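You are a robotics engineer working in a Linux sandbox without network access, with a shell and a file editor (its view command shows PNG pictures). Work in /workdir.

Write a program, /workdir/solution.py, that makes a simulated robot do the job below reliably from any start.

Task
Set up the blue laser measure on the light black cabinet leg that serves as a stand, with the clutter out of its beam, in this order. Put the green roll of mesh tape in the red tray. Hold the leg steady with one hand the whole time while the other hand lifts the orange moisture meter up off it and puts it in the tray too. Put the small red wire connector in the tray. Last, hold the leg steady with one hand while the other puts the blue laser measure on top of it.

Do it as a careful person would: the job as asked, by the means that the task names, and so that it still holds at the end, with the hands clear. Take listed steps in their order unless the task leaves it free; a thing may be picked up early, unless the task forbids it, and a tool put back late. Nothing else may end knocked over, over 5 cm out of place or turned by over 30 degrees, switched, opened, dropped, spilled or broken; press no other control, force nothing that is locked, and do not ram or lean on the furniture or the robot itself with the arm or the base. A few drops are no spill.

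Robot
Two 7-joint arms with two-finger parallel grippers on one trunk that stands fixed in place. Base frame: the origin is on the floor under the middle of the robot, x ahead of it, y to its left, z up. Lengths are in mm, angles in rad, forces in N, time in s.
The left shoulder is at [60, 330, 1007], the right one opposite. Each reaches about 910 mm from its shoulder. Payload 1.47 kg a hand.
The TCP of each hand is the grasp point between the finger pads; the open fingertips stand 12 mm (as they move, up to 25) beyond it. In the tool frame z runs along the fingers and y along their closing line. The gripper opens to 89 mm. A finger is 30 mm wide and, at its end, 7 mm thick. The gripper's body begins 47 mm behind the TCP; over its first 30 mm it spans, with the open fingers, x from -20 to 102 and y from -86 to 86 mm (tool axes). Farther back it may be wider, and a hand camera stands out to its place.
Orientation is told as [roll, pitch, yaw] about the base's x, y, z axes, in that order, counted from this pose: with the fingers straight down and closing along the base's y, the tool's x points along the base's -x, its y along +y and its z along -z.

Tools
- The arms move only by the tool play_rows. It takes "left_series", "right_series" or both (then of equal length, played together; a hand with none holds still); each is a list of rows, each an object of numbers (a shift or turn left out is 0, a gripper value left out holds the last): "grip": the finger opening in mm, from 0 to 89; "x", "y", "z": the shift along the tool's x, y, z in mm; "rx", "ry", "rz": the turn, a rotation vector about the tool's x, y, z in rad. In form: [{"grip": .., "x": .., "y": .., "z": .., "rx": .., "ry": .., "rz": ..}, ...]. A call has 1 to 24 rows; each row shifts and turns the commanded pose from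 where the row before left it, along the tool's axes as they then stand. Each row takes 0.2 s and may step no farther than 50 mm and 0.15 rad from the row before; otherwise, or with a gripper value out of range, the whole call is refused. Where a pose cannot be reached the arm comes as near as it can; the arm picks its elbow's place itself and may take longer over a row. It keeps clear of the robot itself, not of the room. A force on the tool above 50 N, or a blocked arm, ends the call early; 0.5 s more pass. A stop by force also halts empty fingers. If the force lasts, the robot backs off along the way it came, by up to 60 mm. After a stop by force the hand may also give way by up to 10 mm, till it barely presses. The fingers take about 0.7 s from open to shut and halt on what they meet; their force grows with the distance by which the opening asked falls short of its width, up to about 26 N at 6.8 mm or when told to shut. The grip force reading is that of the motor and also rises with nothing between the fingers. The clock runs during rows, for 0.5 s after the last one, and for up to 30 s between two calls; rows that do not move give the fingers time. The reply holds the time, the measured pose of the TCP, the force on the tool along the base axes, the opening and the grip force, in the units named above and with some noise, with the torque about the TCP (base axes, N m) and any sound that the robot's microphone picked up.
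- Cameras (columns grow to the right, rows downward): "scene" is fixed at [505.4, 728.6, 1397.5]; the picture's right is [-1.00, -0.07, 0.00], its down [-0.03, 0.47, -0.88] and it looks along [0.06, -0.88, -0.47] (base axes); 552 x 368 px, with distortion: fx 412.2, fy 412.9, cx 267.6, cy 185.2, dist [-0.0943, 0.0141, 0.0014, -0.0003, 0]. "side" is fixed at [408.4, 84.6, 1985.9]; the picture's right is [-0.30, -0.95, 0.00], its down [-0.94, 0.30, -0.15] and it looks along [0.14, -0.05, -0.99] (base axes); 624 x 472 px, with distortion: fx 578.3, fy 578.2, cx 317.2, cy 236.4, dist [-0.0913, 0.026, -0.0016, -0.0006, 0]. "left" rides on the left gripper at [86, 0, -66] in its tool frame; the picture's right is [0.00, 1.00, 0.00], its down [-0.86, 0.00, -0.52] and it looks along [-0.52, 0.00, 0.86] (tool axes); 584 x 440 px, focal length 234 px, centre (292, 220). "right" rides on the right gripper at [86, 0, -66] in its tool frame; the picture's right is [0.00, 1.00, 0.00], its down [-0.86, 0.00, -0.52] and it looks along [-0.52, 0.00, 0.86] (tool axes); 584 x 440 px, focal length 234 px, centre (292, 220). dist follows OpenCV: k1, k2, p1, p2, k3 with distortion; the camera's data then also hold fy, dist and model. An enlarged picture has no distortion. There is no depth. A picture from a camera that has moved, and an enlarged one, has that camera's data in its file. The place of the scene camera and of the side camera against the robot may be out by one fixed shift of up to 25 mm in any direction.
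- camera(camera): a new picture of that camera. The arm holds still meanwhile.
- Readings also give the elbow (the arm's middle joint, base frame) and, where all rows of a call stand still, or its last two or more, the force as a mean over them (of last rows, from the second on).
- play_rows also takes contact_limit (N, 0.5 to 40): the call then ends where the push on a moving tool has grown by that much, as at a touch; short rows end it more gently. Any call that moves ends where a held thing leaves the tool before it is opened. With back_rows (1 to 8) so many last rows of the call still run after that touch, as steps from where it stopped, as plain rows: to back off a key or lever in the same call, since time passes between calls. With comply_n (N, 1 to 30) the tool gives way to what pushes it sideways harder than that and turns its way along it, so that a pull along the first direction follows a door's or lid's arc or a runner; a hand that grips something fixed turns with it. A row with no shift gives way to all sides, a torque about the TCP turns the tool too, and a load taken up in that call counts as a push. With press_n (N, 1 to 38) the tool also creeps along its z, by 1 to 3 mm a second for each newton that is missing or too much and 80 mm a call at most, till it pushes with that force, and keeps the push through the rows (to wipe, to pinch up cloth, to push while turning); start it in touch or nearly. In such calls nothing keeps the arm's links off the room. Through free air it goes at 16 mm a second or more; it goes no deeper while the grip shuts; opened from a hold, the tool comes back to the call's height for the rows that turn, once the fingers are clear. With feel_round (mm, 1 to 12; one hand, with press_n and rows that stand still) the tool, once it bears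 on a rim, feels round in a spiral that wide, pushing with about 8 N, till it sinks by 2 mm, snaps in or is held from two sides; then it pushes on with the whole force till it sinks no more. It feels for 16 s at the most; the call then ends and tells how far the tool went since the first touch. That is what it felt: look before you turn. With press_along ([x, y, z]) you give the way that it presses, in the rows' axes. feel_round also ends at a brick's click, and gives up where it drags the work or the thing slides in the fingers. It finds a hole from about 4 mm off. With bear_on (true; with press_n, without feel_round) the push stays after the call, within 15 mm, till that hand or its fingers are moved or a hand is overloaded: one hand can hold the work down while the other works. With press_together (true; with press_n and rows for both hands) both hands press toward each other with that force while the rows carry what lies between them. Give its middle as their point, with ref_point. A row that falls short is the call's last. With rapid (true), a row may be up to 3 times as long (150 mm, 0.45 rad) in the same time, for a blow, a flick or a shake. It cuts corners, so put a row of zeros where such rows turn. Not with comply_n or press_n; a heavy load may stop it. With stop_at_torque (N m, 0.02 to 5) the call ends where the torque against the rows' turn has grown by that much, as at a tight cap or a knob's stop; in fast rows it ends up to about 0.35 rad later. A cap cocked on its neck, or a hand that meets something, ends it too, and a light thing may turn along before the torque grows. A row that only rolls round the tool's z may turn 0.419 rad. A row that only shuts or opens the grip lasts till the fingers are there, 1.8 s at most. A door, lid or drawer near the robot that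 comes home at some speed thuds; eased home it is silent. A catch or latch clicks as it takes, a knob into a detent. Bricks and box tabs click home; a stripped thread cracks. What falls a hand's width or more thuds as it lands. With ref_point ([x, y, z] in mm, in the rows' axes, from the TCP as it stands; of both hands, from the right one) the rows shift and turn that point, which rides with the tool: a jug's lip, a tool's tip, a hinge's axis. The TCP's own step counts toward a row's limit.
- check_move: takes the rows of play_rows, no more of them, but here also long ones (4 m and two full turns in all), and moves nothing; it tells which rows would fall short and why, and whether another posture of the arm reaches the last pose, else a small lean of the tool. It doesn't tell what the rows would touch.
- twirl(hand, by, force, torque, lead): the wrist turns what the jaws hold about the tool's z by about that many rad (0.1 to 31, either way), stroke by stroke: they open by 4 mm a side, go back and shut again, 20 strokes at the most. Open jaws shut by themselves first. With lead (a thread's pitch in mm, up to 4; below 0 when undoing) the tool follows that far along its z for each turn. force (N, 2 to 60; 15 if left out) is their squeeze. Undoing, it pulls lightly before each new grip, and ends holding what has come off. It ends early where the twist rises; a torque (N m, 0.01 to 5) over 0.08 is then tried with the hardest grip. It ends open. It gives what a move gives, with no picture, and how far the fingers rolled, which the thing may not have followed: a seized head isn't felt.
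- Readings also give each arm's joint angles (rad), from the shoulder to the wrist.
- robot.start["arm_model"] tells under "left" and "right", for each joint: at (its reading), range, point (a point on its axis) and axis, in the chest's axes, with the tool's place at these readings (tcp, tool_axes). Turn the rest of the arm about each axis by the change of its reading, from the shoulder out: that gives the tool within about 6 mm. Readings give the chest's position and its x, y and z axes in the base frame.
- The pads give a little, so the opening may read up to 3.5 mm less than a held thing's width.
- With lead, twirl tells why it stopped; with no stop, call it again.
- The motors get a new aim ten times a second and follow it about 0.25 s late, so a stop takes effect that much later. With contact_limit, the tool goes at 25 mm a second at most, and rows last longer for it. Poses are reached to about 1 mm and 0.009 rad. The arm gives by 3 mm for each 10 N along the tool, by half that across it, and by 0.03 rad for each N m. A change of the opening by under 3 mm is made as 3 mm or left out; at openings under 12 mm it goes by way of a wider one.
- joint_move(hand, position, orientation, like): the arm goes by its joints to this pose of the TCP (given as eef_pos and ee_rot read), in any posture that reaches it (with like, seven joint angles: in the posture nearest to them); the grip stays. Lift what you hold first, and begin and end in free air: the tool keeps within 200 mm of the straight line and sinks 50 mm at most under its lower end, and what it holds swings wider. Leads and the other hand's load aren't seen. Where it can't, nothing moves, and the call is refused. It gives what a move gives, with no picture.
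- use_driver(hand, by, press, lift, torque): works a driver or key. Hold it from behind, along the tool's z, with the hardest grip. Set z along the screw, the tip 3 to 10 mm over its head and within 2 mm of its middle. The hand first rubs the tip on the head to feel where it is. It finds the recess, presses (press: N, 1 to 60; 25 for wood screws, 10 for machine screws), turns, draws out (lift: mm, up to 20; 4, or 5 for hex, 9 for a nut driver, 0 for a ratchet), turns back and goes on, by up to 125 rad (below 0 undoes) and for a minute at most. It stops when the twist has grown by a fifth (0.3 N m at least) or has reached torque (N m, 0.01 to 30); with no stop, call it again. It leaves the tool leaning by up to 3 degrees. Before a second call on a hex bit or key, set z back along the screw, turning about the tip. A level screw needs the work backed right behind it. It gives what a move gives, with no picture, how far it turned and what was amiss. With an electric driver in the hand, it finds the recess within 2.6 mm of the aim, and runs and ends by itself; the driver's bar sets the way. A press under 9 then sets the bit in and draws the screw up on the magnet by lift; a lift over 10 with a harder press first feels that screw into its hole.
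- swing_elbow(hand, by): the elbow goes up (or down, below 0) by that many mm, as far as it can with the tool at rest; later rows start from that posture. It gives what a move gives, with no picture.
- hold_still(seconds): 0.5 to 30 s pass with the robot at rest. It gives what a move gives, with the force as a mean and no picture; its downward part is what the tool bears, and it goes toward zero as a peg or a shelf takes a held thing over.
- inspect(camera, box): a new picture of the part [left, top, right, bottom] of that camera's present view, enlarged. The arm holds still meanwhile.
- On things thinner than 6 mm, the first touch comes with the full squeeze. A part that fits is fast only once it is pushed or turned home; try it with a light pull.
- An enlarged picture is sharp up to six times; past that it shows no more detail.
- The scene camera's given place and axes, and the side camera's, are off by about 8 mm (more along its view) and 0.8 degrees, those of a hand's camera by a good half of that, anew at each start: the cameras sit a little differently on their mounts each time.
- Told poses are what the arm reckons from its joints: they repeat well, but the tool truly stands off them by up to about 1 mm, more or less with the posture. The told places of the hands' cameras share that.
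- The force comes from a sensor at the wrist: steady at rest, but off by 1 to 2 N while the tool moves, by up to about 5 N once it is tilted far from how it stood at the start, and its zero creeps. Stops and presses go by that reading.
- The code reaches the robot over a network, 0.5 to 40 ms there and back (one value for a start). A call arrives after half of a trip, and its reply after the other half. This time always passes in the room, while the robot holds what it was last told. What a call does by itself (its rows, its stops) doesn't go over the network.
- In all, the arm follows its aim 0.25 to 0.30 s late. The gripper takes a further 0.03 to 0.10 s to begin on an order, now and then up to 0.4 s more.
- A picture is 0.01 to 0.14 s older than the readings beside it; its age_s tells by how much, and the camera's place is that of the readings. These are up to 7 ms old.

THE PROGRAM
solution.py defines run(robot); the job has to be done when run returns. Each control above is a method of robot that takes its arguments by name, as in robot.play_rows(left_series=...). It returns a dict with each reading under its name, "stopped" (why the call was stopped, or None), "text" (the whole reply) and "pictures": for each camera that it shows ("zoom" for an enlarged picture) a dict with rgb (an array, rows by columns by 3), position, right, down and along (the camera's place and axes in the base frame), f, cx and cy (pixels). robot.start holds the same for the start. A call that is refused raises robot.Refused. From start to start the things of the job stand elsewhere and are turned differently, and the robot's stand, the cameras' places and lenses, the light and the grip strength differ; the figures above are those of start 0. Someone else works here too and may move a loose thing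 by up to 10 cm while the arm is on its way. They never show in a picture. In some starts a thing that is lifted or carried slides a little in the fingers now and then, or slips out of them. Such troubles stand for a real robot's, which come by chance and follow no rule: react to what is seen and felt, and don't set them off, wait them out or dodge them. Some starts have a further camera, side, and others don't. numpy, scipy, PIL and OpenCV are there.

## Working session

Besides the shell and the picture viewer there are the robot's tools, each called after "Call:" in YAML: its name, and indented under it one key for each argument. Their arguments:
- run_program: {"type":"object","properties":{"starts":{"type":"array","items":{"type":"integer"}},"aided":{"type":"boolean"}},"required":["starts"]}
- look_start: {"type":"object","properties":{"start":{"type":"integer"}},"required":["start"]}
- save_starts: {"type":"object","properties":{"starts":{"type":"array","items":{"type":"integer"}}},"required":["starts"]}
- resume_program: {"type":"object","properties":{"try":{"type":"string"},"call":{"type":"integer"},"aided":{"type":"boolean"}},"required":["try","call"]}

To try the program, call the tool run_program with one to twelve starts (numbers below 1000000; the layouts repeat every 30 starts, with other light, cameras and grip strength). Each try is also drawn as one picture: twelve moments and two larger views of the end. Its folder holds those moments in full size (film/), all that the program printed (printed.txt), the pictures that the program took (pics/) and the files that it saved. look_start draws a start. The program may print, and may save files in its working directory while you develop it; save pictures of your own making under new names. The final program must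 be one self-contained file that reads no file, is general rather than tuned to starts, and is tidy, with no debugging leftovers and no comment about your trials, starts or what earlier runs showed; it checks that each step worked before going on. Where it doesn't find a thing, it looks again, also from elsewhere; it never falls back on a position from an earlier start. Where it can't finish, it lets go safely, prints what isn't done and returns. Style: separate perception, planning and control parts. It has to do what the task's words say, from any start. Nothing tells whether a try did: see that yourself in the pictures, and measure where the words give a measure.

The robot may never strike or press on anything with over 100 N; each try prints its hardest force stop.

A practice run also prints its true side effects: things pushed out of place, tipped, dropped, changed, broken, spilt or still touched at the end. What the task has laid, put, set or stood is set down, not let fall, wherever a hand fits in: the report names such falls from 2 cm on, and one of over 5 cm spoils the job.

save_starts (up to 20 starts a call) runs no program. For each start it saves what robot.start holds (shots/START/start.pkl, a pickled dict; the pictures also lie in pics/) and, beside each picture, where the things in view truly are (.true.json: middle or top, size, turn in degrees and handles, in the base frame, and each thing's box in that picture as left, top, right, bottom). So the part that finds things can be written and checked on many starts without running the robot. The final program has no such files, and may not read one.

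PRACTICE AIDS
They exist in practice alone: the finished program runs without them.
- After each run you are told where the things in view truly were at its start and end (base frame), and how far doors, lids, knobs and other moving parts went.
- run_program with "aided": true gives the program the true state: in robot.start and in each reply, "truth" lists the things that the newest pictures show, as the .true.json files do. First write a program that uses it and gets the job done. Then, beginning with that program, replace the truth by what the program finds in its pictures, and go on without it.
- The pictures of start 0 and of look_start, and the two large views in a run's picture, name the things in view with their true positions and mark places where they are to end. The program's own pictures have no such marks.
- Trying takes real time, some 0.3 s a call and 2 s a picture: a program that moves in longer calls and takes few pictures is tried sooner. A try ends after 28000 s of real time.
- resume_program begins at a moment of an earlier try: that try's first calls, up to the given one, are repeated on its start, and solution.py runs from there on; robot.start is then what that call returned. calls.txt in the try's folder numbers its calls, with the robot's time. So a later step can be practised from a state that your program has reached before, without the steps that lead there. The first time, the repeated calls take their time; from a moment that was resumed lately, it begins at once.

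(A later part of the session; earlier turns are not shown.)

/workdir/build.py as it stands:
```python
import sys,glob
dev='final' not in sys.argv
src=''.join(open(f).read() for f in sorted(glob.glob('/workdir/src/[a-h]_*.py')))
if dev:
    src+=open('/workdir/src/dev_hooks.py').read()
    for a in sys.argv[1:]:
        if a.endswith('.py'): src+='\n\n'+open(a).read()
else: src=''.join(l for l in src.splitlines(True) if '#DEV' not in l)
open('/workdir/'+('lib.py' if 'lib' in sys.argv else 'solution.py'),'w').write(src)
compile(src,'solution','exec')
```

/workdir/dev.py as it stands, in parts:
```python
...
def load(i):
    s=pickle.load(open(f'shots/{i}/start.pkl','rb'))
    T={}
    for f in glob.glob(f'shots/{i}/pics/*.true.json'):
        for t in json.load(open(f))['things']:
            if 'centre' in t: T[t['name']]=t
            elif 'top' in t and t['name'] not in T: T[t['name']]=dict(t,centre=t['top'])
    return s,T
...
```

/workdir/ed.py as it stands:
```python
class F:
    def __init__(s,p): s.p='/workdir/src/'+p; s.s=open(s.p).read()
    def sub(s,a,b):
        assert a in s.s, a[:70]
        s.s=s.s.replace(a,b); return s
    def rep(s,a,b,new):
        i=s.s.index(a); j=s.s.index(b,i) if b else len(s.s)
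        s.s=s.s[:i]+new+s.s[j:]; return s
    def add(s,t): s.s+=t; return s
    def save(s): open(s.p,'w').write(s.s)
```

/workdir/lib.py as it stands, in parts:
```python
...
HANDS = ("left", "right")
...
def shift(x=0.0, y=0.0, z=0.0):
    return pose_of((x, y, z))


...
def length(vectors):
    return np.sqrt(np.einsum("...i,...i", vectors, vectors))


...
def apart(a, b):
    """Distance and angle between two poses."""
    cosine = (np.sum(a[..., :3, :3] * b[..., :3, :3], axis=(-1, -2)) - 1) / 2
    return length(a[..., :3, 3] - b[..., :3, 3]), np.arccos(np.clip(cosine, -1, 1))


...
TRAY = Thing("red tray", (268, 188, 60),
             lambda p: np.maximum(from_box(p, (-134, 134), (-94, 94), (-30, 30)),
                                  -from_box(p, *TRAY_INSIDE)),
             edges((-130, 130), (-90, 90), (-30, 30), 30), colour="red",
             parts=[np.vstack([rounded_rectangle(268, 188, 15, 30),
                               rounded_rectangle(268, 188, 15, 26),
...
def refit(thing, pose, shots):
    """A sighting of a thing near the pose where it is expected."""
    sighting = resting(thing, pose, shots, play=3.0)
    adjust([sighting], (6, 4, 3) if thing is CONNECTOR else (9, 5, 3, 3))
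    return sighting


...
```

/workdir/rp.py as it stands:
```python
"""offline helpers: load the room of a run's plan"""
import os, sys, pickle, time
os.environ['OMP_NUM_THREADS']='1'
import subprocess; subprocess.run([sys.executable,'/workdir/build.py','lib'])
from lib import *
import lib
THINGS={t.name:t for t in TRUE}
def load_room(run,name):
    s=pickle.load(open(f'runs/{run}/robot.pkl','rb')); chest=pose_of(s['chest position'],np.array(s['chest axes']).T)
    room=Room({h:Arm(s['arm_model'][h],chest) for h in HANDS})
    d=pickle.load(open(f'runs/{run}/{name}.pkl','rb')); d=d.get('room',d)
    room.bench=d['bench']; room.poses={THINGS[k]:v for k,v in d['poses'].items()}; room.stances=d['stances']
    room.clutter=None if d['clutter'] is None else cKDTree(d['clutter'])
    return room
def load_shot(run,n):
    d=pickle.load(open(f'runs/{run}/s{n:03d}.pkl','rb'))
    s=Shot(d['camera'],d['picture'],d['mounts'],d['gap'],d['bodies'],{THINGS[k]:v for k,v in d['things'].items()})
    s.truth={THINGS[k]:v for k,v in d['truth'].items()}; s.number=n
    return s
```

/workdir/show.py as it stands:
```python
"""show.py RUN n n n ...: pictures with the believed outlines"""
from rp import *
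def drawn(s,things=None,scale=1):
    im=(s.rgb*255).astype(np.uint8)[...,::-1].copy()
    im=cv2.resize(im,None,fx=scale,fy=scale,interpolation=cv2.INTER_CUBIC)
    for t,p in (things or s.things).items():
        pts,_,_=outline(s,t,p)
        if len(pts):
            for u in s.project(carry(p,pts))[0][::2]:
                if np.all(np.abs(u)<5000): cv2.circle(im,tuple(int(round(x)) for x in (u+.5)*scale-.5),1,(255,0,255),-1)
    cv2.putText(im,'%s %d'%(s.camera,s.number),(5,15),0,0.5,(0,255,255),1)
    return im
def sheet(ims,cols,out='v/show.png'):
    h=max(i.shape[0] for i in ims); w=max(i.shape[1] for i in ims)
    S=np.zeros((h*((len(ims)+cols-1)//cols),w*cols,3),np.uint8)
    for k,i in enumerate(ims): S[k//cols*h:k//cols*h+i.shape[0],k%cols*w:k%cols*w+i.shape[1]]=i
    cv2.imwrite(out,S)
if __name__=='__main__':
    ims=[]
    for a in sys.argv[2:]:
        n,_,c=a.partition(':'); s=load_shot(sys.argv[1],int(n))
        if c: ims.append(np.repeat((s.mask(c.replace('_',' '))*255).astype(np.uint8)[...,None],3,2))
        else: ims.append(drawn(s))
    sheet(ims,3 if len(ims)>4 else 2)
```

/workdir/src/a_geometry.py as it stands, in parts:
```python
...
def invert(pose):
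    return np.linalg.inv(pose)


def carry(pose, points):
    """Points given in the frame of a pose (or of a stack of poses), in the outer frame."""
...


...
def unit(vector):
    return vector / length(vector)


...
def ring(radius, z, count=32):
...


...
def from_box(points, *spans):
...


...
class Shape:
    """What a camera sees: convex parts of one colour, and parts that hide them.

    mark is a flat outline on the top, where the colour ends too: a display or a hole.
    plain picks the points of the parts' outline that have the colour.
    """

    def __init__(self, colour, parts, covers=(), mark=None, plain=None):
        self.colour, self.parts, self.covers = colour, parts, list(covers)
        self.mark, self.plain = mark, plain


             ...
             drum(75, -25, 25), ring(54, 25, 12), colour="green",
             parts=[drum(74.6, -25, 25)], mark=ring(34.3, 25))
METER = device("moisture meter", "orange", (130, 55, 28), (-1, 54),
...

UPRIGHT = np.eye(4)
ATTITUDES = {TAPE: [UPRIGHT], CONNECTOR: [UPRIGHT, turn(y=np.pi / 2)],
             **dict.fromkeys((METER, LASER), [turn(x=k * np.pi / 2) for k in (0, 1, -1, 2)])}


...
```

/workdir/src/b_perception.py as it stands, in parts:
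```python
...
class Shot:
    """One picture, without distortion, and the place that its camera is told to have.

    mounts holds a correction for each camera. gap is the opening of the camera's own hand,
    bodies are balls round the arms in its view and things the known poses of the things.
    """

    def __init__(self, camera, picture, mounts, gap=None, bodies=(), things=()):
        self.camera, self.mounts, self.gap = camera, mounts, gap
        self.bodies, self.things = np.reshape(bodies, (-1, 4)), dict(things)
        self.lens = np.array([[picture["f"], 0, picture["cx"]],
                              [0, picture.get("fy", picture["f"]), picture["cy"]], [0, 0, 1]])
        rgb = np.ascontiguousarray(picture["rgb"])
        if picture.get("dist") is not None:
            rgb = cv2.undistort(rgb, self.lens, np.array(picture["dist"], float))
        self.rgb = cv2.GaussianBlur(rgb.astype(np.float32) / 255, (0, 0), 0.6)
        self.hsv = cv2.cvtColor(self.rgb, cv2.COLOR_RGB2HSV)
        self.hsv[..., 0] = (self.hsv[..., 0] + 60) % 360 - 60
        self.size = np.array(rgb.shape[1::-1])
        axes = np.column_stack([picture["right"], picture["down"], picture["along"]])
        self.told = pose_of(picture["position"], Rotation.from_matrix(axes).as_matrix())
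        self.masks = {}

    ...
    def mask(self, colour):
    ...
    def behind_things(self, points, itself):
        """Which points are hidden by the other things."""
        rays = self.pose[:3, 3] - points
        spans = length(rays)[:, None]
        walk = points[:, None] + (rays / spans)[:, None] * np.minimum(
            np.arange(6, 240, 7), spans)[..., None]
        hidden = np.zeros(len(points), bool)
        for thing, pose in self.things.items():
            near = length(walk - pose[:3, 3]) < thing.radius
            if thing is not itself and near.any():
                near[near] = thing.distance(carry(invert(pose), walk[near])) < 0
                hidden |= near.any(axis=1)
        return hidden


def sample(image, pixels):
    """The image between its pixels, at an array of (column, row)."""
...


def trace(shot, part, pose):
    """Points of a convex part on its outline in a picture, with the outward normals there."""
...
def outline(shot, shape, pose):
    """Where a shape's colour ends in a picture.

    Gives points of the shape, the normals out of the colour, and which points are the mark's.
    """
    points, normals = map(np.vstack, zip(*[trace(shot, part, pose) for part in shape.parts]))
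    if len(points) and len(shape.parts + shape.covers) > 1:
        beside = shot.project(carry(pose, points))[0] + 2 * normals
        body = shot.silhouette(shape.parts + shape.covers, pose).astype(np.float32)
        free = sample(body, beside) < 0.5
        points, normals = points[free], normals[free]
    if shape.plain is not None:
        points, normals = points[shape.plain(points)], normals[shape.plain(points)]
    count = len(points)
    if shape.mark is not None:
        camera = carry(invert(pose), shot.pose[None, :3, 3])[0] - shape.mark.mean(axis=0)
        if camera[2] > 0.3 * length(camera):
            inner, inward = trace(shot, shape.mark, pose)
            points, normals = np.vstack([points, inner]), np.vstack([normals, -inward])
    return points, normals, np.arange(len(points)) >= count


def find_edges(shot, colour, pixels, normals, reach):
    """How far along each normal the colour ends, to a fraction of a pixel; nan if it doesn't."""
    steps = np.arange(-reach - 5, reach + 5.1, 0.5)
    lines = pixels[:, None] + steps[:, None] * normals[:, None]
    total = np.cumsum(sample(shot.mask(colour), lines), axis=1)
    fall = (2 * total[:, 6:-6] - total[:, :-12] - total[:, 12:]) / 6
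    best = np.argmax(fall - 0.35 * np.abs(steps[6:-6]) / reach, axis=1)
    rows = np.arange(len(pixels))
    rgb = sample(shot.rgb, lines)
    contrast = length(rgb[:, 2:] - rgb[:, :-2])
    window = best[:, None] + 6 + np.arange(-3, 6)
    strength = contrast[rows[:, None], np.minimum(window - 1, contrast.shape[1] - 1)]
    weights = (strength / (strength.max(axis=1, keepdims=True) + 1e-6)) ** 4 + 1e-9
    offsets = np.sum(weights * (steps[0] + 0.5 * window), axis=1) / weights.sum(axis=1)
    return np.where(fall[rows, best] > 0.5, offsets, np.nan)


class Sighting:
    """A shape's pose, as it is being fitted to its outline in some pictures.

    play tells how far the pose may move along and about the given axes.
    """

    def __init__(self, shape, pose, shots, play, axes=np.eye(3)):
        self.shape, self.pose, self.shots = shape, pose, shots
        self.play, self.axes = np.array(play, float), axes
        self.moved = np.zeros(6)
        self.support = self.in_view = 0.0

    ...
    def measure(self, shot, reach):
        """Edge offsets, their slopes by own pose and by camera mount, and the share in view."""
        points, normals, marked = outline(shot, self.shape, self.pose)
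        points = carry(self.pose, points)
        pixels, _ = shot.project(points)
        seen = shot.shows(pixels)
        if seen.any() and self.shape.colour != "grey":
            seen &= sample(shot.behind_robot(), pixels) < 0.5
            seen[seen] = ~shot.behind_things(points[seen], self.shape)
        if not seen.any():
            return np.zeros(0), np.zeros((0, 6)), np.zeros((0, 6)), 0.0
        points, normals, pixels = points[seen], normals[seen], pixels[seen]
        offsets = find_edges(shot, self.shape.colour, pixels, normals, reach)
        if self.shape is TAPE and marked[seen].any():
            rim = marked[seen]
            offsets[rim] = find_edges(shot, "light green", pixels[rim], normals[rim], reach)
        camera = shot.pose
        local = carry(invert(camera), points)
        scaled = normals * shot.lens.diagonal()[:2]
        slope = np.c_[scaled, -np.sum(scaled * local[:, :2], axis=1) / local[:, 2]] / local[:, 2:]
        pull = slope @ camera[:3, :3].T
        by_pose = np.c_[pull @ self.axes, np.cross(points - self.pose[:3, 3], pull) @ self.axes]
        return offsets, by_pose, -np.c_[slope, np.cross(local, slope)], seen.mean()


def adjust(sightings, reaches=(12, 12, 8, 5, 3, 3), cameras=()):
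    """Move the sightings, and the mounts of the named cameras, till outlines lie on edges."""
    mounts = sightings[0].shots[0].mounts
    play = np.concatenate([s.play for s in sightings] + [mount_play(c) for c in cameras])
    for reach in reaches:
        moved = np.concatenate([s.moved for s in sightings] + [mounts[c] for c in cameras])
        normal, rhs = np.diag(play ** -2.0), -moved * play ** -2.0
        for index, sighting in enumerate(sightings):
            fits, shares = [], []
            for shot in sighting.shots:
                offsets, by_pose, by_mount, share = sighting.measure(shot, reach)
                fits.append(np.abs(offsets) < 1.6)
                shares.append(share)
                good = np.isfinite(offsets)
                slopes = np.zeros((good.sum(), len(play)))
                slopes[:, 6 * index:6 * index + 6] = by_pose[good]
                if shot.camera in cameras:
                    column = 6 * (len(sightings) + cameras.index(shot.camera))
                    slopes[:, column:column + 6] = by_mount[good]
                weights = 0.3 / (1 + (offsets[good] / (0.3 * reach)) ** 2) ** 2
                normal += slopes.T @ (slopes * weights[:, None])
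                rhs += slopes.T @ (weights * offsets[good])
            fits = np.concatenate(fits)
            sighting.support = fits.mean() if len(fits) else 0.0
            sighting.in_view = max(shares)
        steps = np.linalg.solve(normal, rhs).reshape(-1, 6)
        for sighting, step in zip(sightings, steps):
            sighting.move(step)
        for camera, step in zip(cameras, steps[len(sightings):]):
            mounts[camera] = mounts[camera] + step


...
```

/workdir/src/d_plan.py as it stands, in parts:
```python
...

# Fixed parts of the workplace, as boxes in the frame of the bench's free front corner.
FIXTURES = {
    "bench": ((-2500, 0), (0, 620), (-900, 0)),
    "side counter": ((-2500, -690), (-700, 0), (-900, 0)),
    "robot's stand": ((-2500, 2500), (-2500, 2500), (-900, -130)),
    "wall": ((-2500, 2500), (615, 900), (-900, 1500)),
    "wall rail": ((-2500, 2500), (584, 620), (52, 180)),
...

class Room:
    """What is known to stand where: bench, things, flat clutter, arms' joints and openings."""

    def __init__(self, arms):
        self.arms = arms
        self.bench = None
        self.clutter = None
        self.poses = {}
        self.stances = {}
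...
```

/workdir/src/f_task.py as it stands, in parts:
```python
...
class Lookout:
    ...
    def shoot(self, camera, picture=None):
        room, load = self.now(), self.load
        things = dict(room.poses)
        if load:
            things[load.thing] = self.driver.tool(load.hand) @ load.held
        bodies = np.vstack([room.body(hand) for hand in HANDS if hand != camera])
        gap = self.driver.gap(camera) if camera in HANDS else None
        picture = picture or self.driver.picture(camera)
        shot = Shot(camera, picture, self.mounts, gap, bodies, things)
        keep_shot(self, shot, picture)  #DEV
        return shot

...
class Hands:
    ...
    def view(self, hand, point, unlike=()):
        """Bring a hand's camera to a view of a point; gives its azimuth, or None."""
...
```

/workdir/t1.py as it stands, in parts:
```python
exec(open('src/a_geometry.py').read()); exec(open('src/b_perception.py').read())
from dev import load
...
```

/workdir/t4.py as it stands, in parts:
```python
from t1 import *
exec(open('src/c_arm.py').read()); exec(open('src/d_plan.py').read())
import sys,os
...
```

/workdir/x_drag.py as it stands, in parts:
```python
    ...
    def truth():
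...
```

View /workdir/v/show.png

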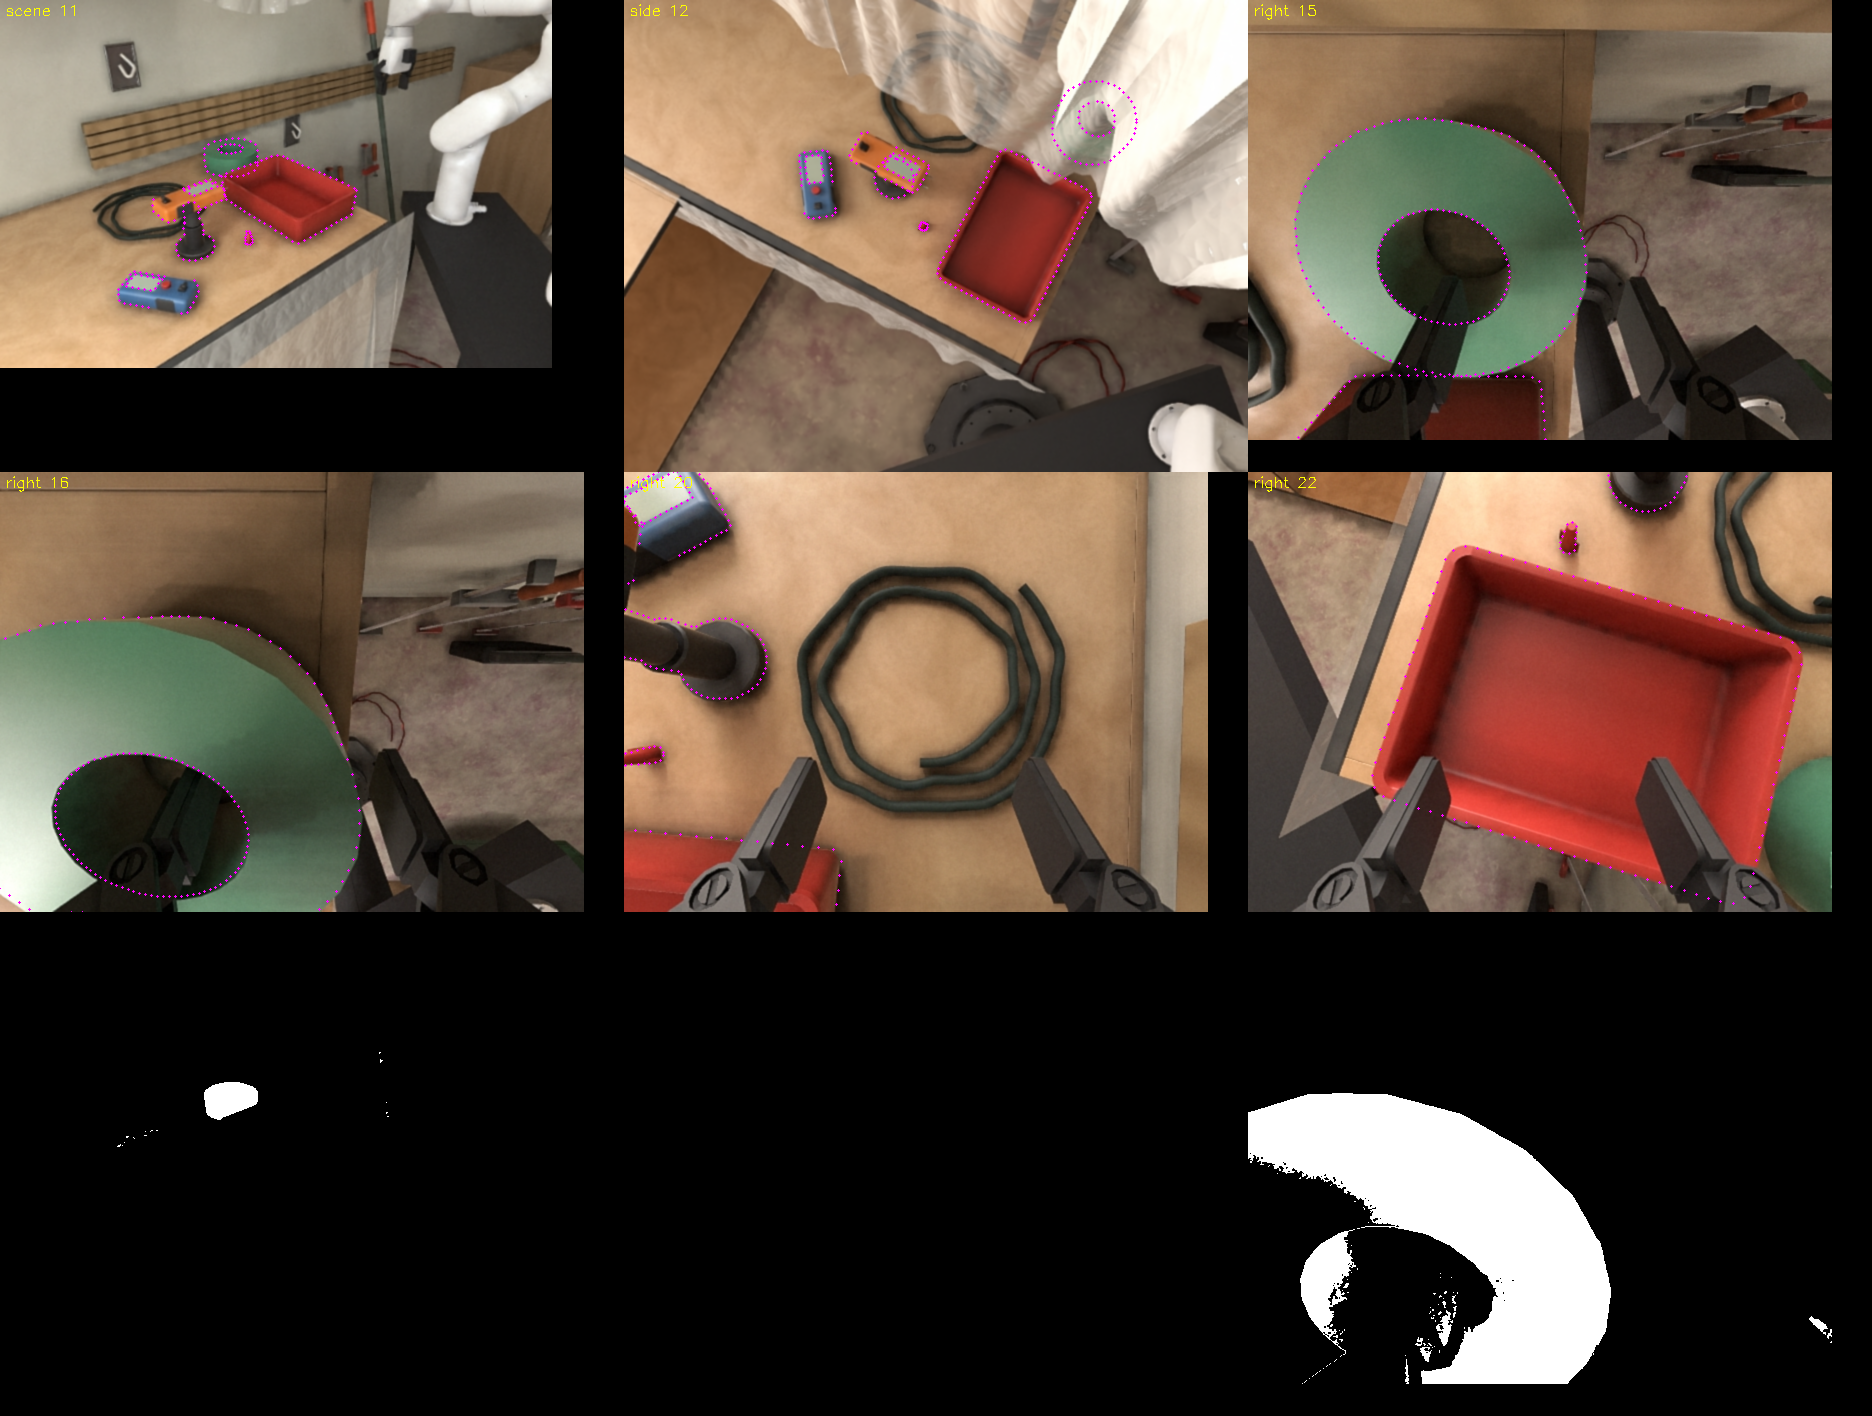

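```bash
cd /workdir && cat > ev.py <<'EOF'
"""support at true poses and at displaced ones, over saved pictures"""
from rp import *
import glob,collections
rng=np.random.default_rng(0)
res=collections.defaultdict(list)
for run in sys.argv[1:]:
  files=sorted(glob.glob(f'runs/{run}/s[0-9]*.pkl'))[4:60]
  for f in files:
    n=int(f[-7:-4]); s=load_shot(run,n)
    d=pickle.load(open(f,'rb'))
    if hasattr(s,'bench'): s.bench=d['room']['bench']
    for t,p in s.truth.items():
        if p is None or t.name==d['load']: continue
        if t is TRAY: p=p.copy(); p[2,3]=920
        s.things[t]=p
    for t,p in s.truth.items():
        if p is None or t.name==d['load']: continue
        p=s.things[t]
        f=refit(t,shift(*rng.normal(0,1,2))@p,[s])
        if f.in_view<0.3: continue
        a=rng.uniform(0,6.28); r=rng.uniform(15,60)
        q=shift(r*np.cos(a),r*np.sin(a))@p
        g=refit(t,q,[s]); back=apart(g.pose,p)[0]
        res[t.name,s.camera in HANDS].append((f.support,apart(f.pose,p)[0],g.support if back>8 and g.in_view>0.3 else np.nan,f.in_view,run,n))
for k,v in sorted(res.items()):
    a=np.array([x[:4] for x in v])
    print('%-15s hand=%d n=%3d sup min/5/50: %.2f %.2f %.2f | err 50/95/max %.1f %.1f %.1f | wrong sup 50/95/max %.2f %.2f %.2f'%(*k,len(a),*np.percentile(a[:,0],[0,5,50]),*np.percentile(a[:,1],[50,95,100]),*np.nanpercentile(a[:,2],[50,95,100])),[x[4][-6:]+':%d'%x[5] for x in sorted(v)[:2]],'%s:%d'%v[np.argmax(a[:,1])][4:])
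EOF
python ev.py 014_start0 014_start2
```

```text
cabinet leg     hand=0 n= 30 sup min/5/50: 0.38 0.81 0.88 | err 50/95/max 0.9 2.8 5.4 | wrong sup 50/95/max 0.05 0.22 0.32 ['start2:6', 'start2:32'] 014_start2:5
cabinet leg     hand=1 n= 24 sup min/5/50: 0.44 0.45 0.63 | err 50/95/max 1.5 4.2 4.5 | wrong sup 50/95/max 0.04 0.16 0.22 ['start0:36', 'start2:55'] 014_start0:9
laser measure   hand=0 n= 30 sup min/5/50: 0.64 0.64 0.78 | err 50/95/max 2.2 4.5 5.8 | wrong sup 50/95/max 0.11 0.31 0.32 ['start2:32', 'start2:53'] 014_start2:5
laser measure   hand=1 n= 22 sup min/5/50: 0.10 0.12 0.66 | err 50/95/max 1.0 3.0 4.6 | wrong sup 50/95/max 0.06 0.34 0.45 ['start0:10', 'start2:56'] 014_start0:33
mesh tape       hand=0 n= 30 sup min/5/50: 0.00 0.00 0.69 | err 50/95/max 0.8 2.7 4.2 | wrong sup 50/95/max 0.04 0.30 0.39 ['start0:51', 'start0:44'] 014_start2:5
mesh tape       hand=1 n= 41 sup min/5/50: 0.23 0.30 0.84 | err 50/95/max 0.8 3.6 5.2 | wrong sup 50/95/max 0.02 0.06 0.10 ['start0:29', 'start0:16'] 014_start2:9
moisture meter  hand=0 n= 30 sup min/5/50: 0.42 0.50 0.87 | err 50/95/max 1.4 4.6 6.1 | wrong sup 50/95/max 0.06 0.28 0.39 ['start2:52', 'start2:44'] 014_start2:6
moisture meter  hand=1 n= 22 sup min/5/50: 0.31 0.37 0.82 | err 50/95/max 1.0 2.7 3.2 | wrong sup 50/95/max 0.05 0.23 0.26 ['start2:8', 'start2:43'] 014_start0:10
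red tray        hand=0 n=  8 sup min/5/50: 0.89 0.89 0.94 | err 50/95/max 0.5 0.7 0.7 | wrong sup 50/95/max 0.40 0.52 0.53 ['start0:18', 'start0:44'] 014_start0:56
red tray        hand=1 n= 23 sup min/5/50: 0.23 0.55 0.90 | err 50/95/max 1.3 4.7 5.7 | wrong sup 50/95/max 0.01 0.62 0.63 ['start2:7', 'start2:8'] 014_start2:33
wire connector  hand=0 n= 29 sup min/5/50: 0.12 0.33 0.96 | err 50/95/max 0.7 1.8 2.9 | wrong sup 50/95/max 0.00 0.00 0.00 ['start2:53', 'start2:6'] 014_start2:53
wire connector  hand=1 n= 31 sup min/5/50: 0.29 0.49 0.79 | err 50/95/max 1.3 2.6 2.8 | wrong sup 50/95/max 0.00 0.00 0.12 ['start0:9', 'start2:48'] 014_start2:7
```

```bash
cd /workdir && python - <<'EOF'
from ed import F
F('b_perception.py').rep('def find_edges','class Sighting','''def find_edges(shot, colour, pixels, normals, reach):
    """How far along each normal an edge lies, to a fraction of a pixel; nan if there is none.

    From afar, only the end of the colour counts as one. Close by, any sharp change does too,
    because glare and reflections wash a colour out.
    """
    steps = np.arange(-reach - 5, reach + 5.1, 0.5)
    lines = pixels[:, None] + steps[:, None] * normals[:, None]
    total = np.cumsum(sample(shot.mask(colour), lines), axis=1)
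    fall = (2 * total[:, 6:-6] - total[:, :-12] - total[:, 12:]) / 6
    shades = sample(shot.shades, lines)
    contrast = length(shades[:, 2:] - shades[:, :-2])
    background = np.median(contrast, axis=1, keepdims=True)
    sharp = np.clip((contrast[:, 5:-5] - 1.5 * background) / 0.035, 0, 1)
    if reach > 5:
        evidence = fall * (0.4 + 0.6 * cv2.dilate(sharp, np.ones((1, 5), np.uint8)))
    else:
        evidence = sharp * (0.6 + 0.4 * fall)
    best = np.argmax(evidence - 0.3 * np.abs(steps[6:-6]) / reach, axis=1)
    rows = np.arange(len(pixels))
    window = best[:, None] + 6 + np.arange(-3, 4)
    strength = contrast[rows[:, None], window - 1]
    weights = (strength / (strength.max(axis=1, keepdims=True) + 1e-6)) ** 4 + 1e-9
    offsets = np.sum(weights * steps[window], axis=1) / weights.sum(axis=1)
    return np.where(evidence[rows, best] > 0.45, offsets, np.nan)


''').sub('''        self.hsv = cv2.cvtColor(self.rgb, cv2.COLOR_RGB2HSV)
''','''        self.shades = np.sqrt(self.rgb)
        self.hsv = cv2.cvtColor(self.rgb, cv2.COLOR_RGB2HSV)
''').save()
EOF
sed -i 's/\[4:60\]/[10:60]/' ev.py; python ev.py 014_start0 014_start2
```

```text
cabinet leg     hand=0 n= 26 sup min/5/50: 0.84 0.85 0.93 | err 50/95/max 0.9 1.3 1.4 | wrong sup 50/95/max 0.07 0.33 0.39 ['start0:11', 'start0:50'] 014_start2:53
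cabinet leg     hand=1 n= 20 sup min/5/50: 0.57 0.63 0.82 | err 50/95/max 1.7 3.6 4.3 | wrong sup 50/95/max 0.08 0.19 0.39 ['start2:55', 'start0:36'] 014_start0:14
laser measure   hand=0 n= 26 sup min/5/50: 0.58 0.58 0.74 | err 50/95/max 2.0 2.2 2.2 | wrong sup 50/95/max 0.07 0.20 0.21 ['start0:31', 'start0:57'] 014_start0:37
laser measure   hand=1 n= 19 sup min/5/50: 0.19 0.56 0.93 | err 50/95/max 1.1 2.5 2.9 | wrong sup 50/95/max 0.06 0.34 0.38 ['start2:50', 'start0:20'] 014_start0:20
mesh tape       hand=0 n= 26 sup min/5/50: 0.10 0.11 0.61 | err 50/95/max 0.9 1.5 1.6 | wrong sup 50/95/max 0.13 0.24 0.30 ['start0:25', 'start0:38'] 014_start0:44
mesh tape       hand=1 n= 39 sup min/5/50: 0.49 0.53 0.91 | err 50/95/max 0.9 3.8 4.4 | wrong sup 50/95/max 0.06 0.13 0.42 ['start0:29', 'start0:16'] 014_start2:33
moisture meter  hand=0 n= 26 sup min/5/50: 0.75 0.75 0.87 | err 50/95/max 1.4 1.5 1.5 | wrong sup 50/95/max 0.13 0.35 0.38 ['start0:38', 'start0:18'] 014_start0:17
moisture meter  hand=1 n= 14 sup min/5/50: 0.70 0.82 0.96 | err 50/95/max 0.9 1.9 3.1 | wrong sup 50/95/max 0.05 0.39 0.41 ['start2:43', 'start2:34'] 014_start2:43
red tray        hand=0 n=  8 sup min/5/50: 0.73 0.73 0.86 | err 50/95/max 0.5 0.9 0.9 | wrong sup 50/95/max 0.24 0.76 0.88 ['start0:44', 'start0:18'] 014_start0:17
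red tray        hand=1 n= 16 sup min/5/50: 0.68 0.81 0.93 | err 50/95/max 0.9 5.2 5.9 | wrong sup 50/95/max 0.09 0.32 0.41 ['start2:35', 'start2:34'] 014_start2:33
wire connector  hand=0 n= 25 sup min/5/50: 0.25 0.79 0.83 | err 50/95/max 0.9 1.4 1.5 | wrong sup 50/95/max 0.00 0.20 0.25 ['start2:53', 'start2:11'] 014_start2:31
wire connector  hand=1 n= 23 sup min/5/50: 0.69 0.71 0.79 | err 50/95/max 1.1 2.1 2.7 | wrong sup 50/95/max 0.00 0.17 0.21 ['start2:48', 'start0:58'] 014_start2:33
```

```bash
cd /workdir && python - <<'EOF'
from ed import F
import re
d=F('d_plan.py')
i=d.s.index('# Fixed parts of the workplace'); j=d.s.index('class Room')
fixtures=d.s[i:j]
d.s=d.s[:i].rstrip('\n')+'\n\n\n'+d.s[j:]; d.save()
F('a_geometry.py').sub('UPRIGHT = np.eye(4)\n',fixtures.rstrip('\n')+'\n\nUPRIGHT = np.eye(4)\n').sub('''    plain picks the points of the parts' outline that have the colour.
    """

    def __init__(self, colour, parts, covers=(), mark=None, plain=None):
        self.colour, self.parts, self.covers = colour, parts, list(covers)
        self.mark, self.plain = mark, plain
''','''    face is the top's own outline, where that shows better from above than the whole does.
    plain picks the points of the parts' outline that have the colour.
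    """

    def __init__(self, colour, parts, covers=(), mark=None, face=None, plain=None):
        self.colour, self.parts, self.covers = colour, parts, list(covers)
        self.mark, self.face, self.plain = mark, face, plain
''').sub('mark=ring(34.3, 25))','mark=ring(34.3, 25), face=ring(74.6, 25))').save()
F('b_perception.py').rep('''    points, normals = map(np.vstack, zip(*[trace(shot, part, pose)''','''    if len(points) and len(shape.parts''','''    steepness = 0.0
    if shape.mark is not None:
        steepness = unit(carry(invert(pose), shot.pose[None, :3, 3])[0] - shape.mark.mean(axis=0))[2]
    parts = [shape.face] if shape.face is not None and steepness > 0.55 else shape.parts
    points, normals = map(np.vstack, zip(*[trace(shot, part, pose) for part in parts]))
''').rep('''    if shape.mark is not None:
        camera = carry''','''    return points, normals, np.arange''','''    if steepness > 0.3:
        inner, inward = trace(shot, shape.mark, pose)
        points, normals = np.vstack([points, inner]), np.vstack([normals, -inward])
''').sub('''    bodies are balls round the arms in its view and things the known poses of the things.
    """

    def __init__(self, camera, picture, mounts, gap=None, bodies=(), things=()):
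        self.camera, self.mounts, self.gap = camera, mounts, gap
''','''    bodies are balls round the arms in its view, things the known poses of the things and
    bench that of the bench.
    """

    def __init__(self, camera, picture, mounts, gap=None, bodies=(), things=(), bench=None):
        self.camera, self.mounts, self.gap, self.bench = camera, mounts, gap, bench
''').sub('''        """Which points are hidden by the other things."""''','''        """Which points are hidden by the other things or by the dust sheet."""''').sub('''        hidden = np.zeros(len(points), bool)
        for thing, pose in self.things.items():
''','''        hidden = np.zeros(len(points), bool)
        if self.bench is not None and self.camera not in HANDS:
            far = points[:, None] + rays[:, None] * np.linspace(0, 1, 60)[:, None]
            hidden = from_box(carry(invert(self.bench), far), *FIXTURES["dust sheet"]).min(axis=1) < 30
        for thing, pose in self.things.items():
''').sub('''        """Edge offsets, their slopes by own pose and by camera mount, and the share in view."""''','''        """Edge offsets, their normals and slopes by pose and by mount, and the share in view."""''').sub('''            return np.zeros(0), np.zeros((0, 6)), np.zeros((0, 6)), 0.0''','''            return np.zeros(0), np.zeros((0, 2)), np.zeros((0, 6)), np.zeros((0, 6)), 0.0''').sub('''        return offsets, by_pose, -np.c_''','''        return offsets, normals, by_pose, -np.c_''').sub('''                offsets, by_pose, by_mount, share = sighting.measure(shot, reach)
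                fits.append(np.abs(offsets) < 1.6)
''','''                offsets, normals, by_pose, by_mount, share = sighting.measure(shot, reach)
                fits.append((agreement(np.abs(offsets) < 1.6, normals), len(offsets)))
''').sub('''            fits = np.concatenate(fits)
            sighting.support = fits.mean() if len(fits) else 0.0
''','''            fits, counts = np.array(fits).T
            sighting.support = fits @ counts / max(counts.sum(), 1)
''').sub('''def adjust(''','''def agreement(fits, normals):
    """The share of an outline that lies on edges, with weight on the direction where it's least."""
    angles = np.arange(6) * np.pi / 6
    weights = (normals @ [np.cos(angles), np.sin(angles)]) ** 2
    overall = fits.sum() / max(len(fits), 1)
    return (overall + 2 * np.min((fits @ weights + 3 * overall) / (weights.sum(axis=0) + 3))) / 3


def adjust(''').save()
F('f_task.py').sub('gap, bodies, things)','gap, bodies, things, room.bench)').save()
EOF
python ev.py 014_start0 014_start2
```

```text
cabinet leg     hand=0 n= 26 sup min/5/50: 0.80 0.80 0.91 | err 50/95/max 0.9 1.4 1.5 | wrong sup 50/95/max 0.05 0.23 0.24 ['start2:22', 'start2:12'] 014_start2:45
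cabinet leg     hand=1 n= 20 sup min/5/50: 0.46 0.50 0.69 | err 50/95/max 1.7 3.4 3.6 | wrong sup 50/95/max 0.07 0.20 0.36 ['start2:55', 'start2:56'] 014_start0:23
laser measure   hand=0 n= 26 sup min/5/50: 0.49 0.51 0.67 | err 50/95/max 1.9 2.2 2.2 | wrong sup 50/95/max 0.04 0.15 0.22 ['start2:32', 'start0:38'] 014_start0:50
laser measure   hand=1 n= 19 sup min/5/50: 0.17 0.33 0.91 | err 50/95/max 1.0 2.1 2.1 | wrong sup 50/95/max 0.03 0.13 0.18 ['start2:50', 'start0:46'] 014_start2:54
mesh tape       hand=0 n= 16 sup min/5/50: 0.51 0.54 0.65 | err 50/95/max 0.7 1.4 1.4 | wrong sup 50/95/max 0.10 0.26 0.28 ['start0:56', 'start0:11'] 014_start2:31
mesh tape       hand=1 n= 40 sup min/5/50: 0.53 0.55 0.91 | err 50/95/max 0.8 3.3 4.4 | wrong sup 50/95/max 0.03 0.20 0.24 ['start0:28', 'start0:42'] 014_start2:43
moisture meter  hand=0 n= 26 sup min/5/50: 0.65 0.67 0.80 | err 50/95/max 1.4 1.5 1.6 | wrong sup 50/95/max 0.08 0.20 0.26 ['start0:38', 'start0:18'] 014_start0:38
moisture meter  hand=1 n= 14 sup min/5/50: 0.66 0.75 0.91 | err 50/95/max 0.9 1.7 2.6 | wrong sup 50/95/max 0.05 0.16 0.19 ['start2:43', 'start2:38'] 014_start2:43
red tray        hand=0 n=  8 sup min/5/50: 0.83 0.83 0.91 | err 50/95/max 0.5 0.9 0.9 | wrong sup 50/95/max 0.09 0.28 0.31 ['start0:31', 'start0:44'] 014_start0:30
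red tray        hand=1 n= 16 sup min/5/50: 0.46 0.61 0.95 | err 50/95/max 0.8 5.2 5.9 | wrong sup 50/95/max 0.05 0.47 0.68 ['start2:35', 'start2:40'] 014_start2:33
wire connector  hand=0 n= 25 sup min/5/50: 0.17 0.72 0.82 | err 50/95/max 0.8 1.5 1.6 | wrong sup 50/95/max 0.00 0.18 0.27 ['start2:53', 'start2:31'] 014_start2:44
wire connector  hand=1 n= 23 sup min/5/50: 0.32 0.47 0.76 | err 50/95/max 1.1 2.3 2.4 | wrong sup 50/95/max 0.00 0.04 0.18 ['start2:38', 'start0:33'] 014_start0:23
```

```bash
cd /workdir && python show.py 014_start2 33 35 38 50 55 56 48 49 51; sed -n '/===== wire/,/===== laser/p' runs/014_start2/trace.txt | cut -c1-170
```

```text
259.6| 142 ===== wire connector
259.6| 142       fit tray s44,s45 [448.9 -97.1 920. ] 135 up 1 sup 0.94 view 1.00 moved 3.95 
259.6| 142       fit measure s44,s45 [694.9 232.2 905. ] -87 up 1 sup 0.70 view 1.00 moved 0.32 err [-0.1  1.2 -0. ]
259.6| 142       fit leg s44,s45 [626.9  79.7 940. ] -0 up 1 sup 0.96 view 1.00 moved 0.80 err [-1.1 -0.3  0. ]
259.6| 142       fit connector s44,s45 [712.6  36.4 903. ] 0 up 1 sup 0.96 view 1.00 moved 1.35 err [-0.4 -0.6  0. ]
259.6| 142       fit tape s44,s45 [414.  -70.5 919. ] 15 up 1 sup 0.92 view 1.00 moved 2.72 err [-1.  -0.5  0. ]
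259.6| 142       fit meter s44,s45 [ 506.6 -155.   908. ] -143 up 1 sup 0.82 view 1.00 moved 0.99 err [-1.4 -0.5 -0. ]
259.6| 145 PLAN 4 l 2.3(g0.7 t15 x22 o28|d1.6 sh0 cl5) None
264.6| 145   > l play_ 1 [ 221.4  533.2 1057.2] F [ 0.1 -0.1 -0.1] g 43.20   
266.3| 145   > l joint 0 [ 579.5  174.8 1082.6] F [ 0.3 -0.8 -0.1] g 43.20  dq 0.06  
268.5| 145   > l joint 0 [ 699.8   59.6 1011.5] F [-0.1 -0.3  0.1] g 43.20  dq 0.02  
268.5| 146       fit tray l46 [445.8 -97.2 920. ] 135 up 1 sup 0.90 view 0.29 moved 2.87 err [-4.2 -0.2 -0. ]
268.5| 146       fit measure l46 [695.1 231.8 905. ] -87 up 1 sup 0.64 view 0.17 moved 0.28 err [ 0.1  0.8 -0. ]
268.5| 146       fit leg l46 [626.6  79.7 940. ] -0 up 1 sup 0.88 view 0.40 moved 0.94 err [-1.4 -0.3  0. ]
268.5| 146       fit connector l46 [711.9  36.5 903. ] 0 up 1 sup 0.92 view 1.00 moved 1.76 err [-1.1 -0.5  0. ]
271.6| 146   > l play_ 6 [703.4  48.6 968.6] F [-0.4 -0.1 -0.1] g 43.20   
271.6| 146       fit tray l47 [445.7 -97.3 920. ] 135 up 1 sup 0.92 view 0.19 moved 2.79 err [-4.3 -0.3 -0. ]
271.6| 146       fit leg l47 [626.3  79.9 940. ] -0 up 1 sup 0.82 view 0.23 moved 0.35 err [-1.7 -0.1  0. ]
271.6| 146       fit connector l47 [711.8  36.7 903. ] 0 up 1 sup 0.68 view 1.00 moved 0.18 err [-1.2 -0.3  0. ]
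274.0| 146   > l play_ 6 [710.1  38.6 924.9] F [-0.2 -0.3  0.3] g 43.20   
274.0| 146       fit connector l48 [712.3  36.1 903. ] 0 up 1 sup 0.46 view 1.00 moved 0.71 err [-0.7 -0.9  0. ]
277.3| 146   > l play_ 9 [710.   39.5 924.7] F [-0.3 -0.2  0.1] g 14.70   
277.3| 146 gripped wire connector 14.70 15
278.4| 146   > l play_ 3 [710.4  39.6 937.5] F [-0.2 -0.1  0.2] g 14.70   
278.4| 146       fit leg l49 [626.8  79.9 940. ] -0 up 1 sup 0.55 view 0.26 moved 0.29 err [-1.2 -0.1  0. ]
278.4| 146 delivery 1.56 short 0 cl 5.04 [412.5 -65.9 907. ]
280.3| 146   > l play_ 6 [710.3  39.6 998.8] F [-0.2  0.  -0.1] g 14.70   
282.6| 146   > l play_ 9 [561.2 -12.2 999.3] F [ 0.1  0.2 -0.1] g 14.70   
285.5| 146   > l play_ 9 [412.  -66.5 999.2] F [-0.1  0.1  0.1] g 12.00   
285.5| 146       fit tray l50 [449.6 -97.9 920. ] 134 up 1 sup 0.72 view 0.39 moved 3.97 err [-0.4 -0.9 -0. ]
285.5| 146       fit measure l50 [694.8 231.9 905. ] -87 up 1 sup 0.13 view 0.64 moved 0.04 err [-0.2  0.9 -0. ]
285.5| 146       spot measure l50 none
285.5| 146       fit leg l50 [627.5  79.  940. ] -0 up 1 sup 0.51 view 0.85 moved 1.13 err [-0.5 -1.   0. ]
285.5| 146       fit tape l50 [414.6 -70.2 919. ] 15 up 1 sup 0.95 view 0.77 moved 3.33 err [-0.4 -0.2  0. ]
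285.5| 146       fit meter l50 [ 507.  -155.1  908. ] -143 up 1 sup 0.92 view 0.73 moved 0.63 err [-1.  -0.6 -0. ]
285.5| 146 delivery 1.69 short 0 cl 4.50 [416.  -63.7 907. ]
287.1| 146   > l play_ 4 [414.1 -64.6 999.3] F [-0.1 -0.2  0. ] g 12.00   
288.7| 146   > l play_ 5 [415.9 -63.5 947.9] F [-0.1  0.1  0.1] g 12.00   
288.7| 146       fit tray l51 [449.6 -96.8 920. ] 135 up 1 sup 0.83 view 0.27 moved 1.09 err [-0.4  0.2 -0. ]
288.7| 146       fit leg l51 [627.3  79.7 940. ] -0 up 1 sup 0.49 view 0.30 moved 0.76 err [-0.7 -0.3  0. ]
288.7| 146       fit tape l51 [414.6 -69.9 919. ] 15 up 1 sup 0.83 view 0.71 moved 0.32 err [-0.4  0.1  0. ]
288.7| 146       fit meter l51 [ 507.2 -154.9  908. ] -143 up 1 sup 0.88 view 0.35 moved 0.25 err [-0.8 -0.5 -0. ]
289.8| 146   > l play_ 3 [416.3 -64.8 937.6] F [-0.1  0.4  1.9] g 12.00   
290.8| 146   > l play_ 9 [416.2 -64.8 937.6] F [0.2 0.3 0.5] g 12.00  stopped in row 2 (left hand): the force on the tool changed by as much as was asked; the commanded p
290.8| 146 set down True [ 0.2 -0.8  7.3]
292.3| 146   > l play_ 4 [415.8 -64.8 937.4] F [-0.1  0.1  0.1] g 22.10   
294.7| 146   > l play_ 9 [ 415.8  -59.3 1007.6] F [ 0.3  0.  -0.1] g 22.10   
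296.0| 146   > l joint 0 [ 366.6   89.3 1079.8] F [0.1 0.1 0.1] g 22.10  dq 0.01  
297.9| 146   > l joint 0 [ 220.6  533.9 1057.2] F [0.2 0.  0. ] g 22.10  dq 0.03  
299.2| 146   > l play_ 1 [ 220.9  533.7 1056.9] F [ 0.1 -0.3 -0.1] g 88.80   
299.2| 146 ===== laser measure
```

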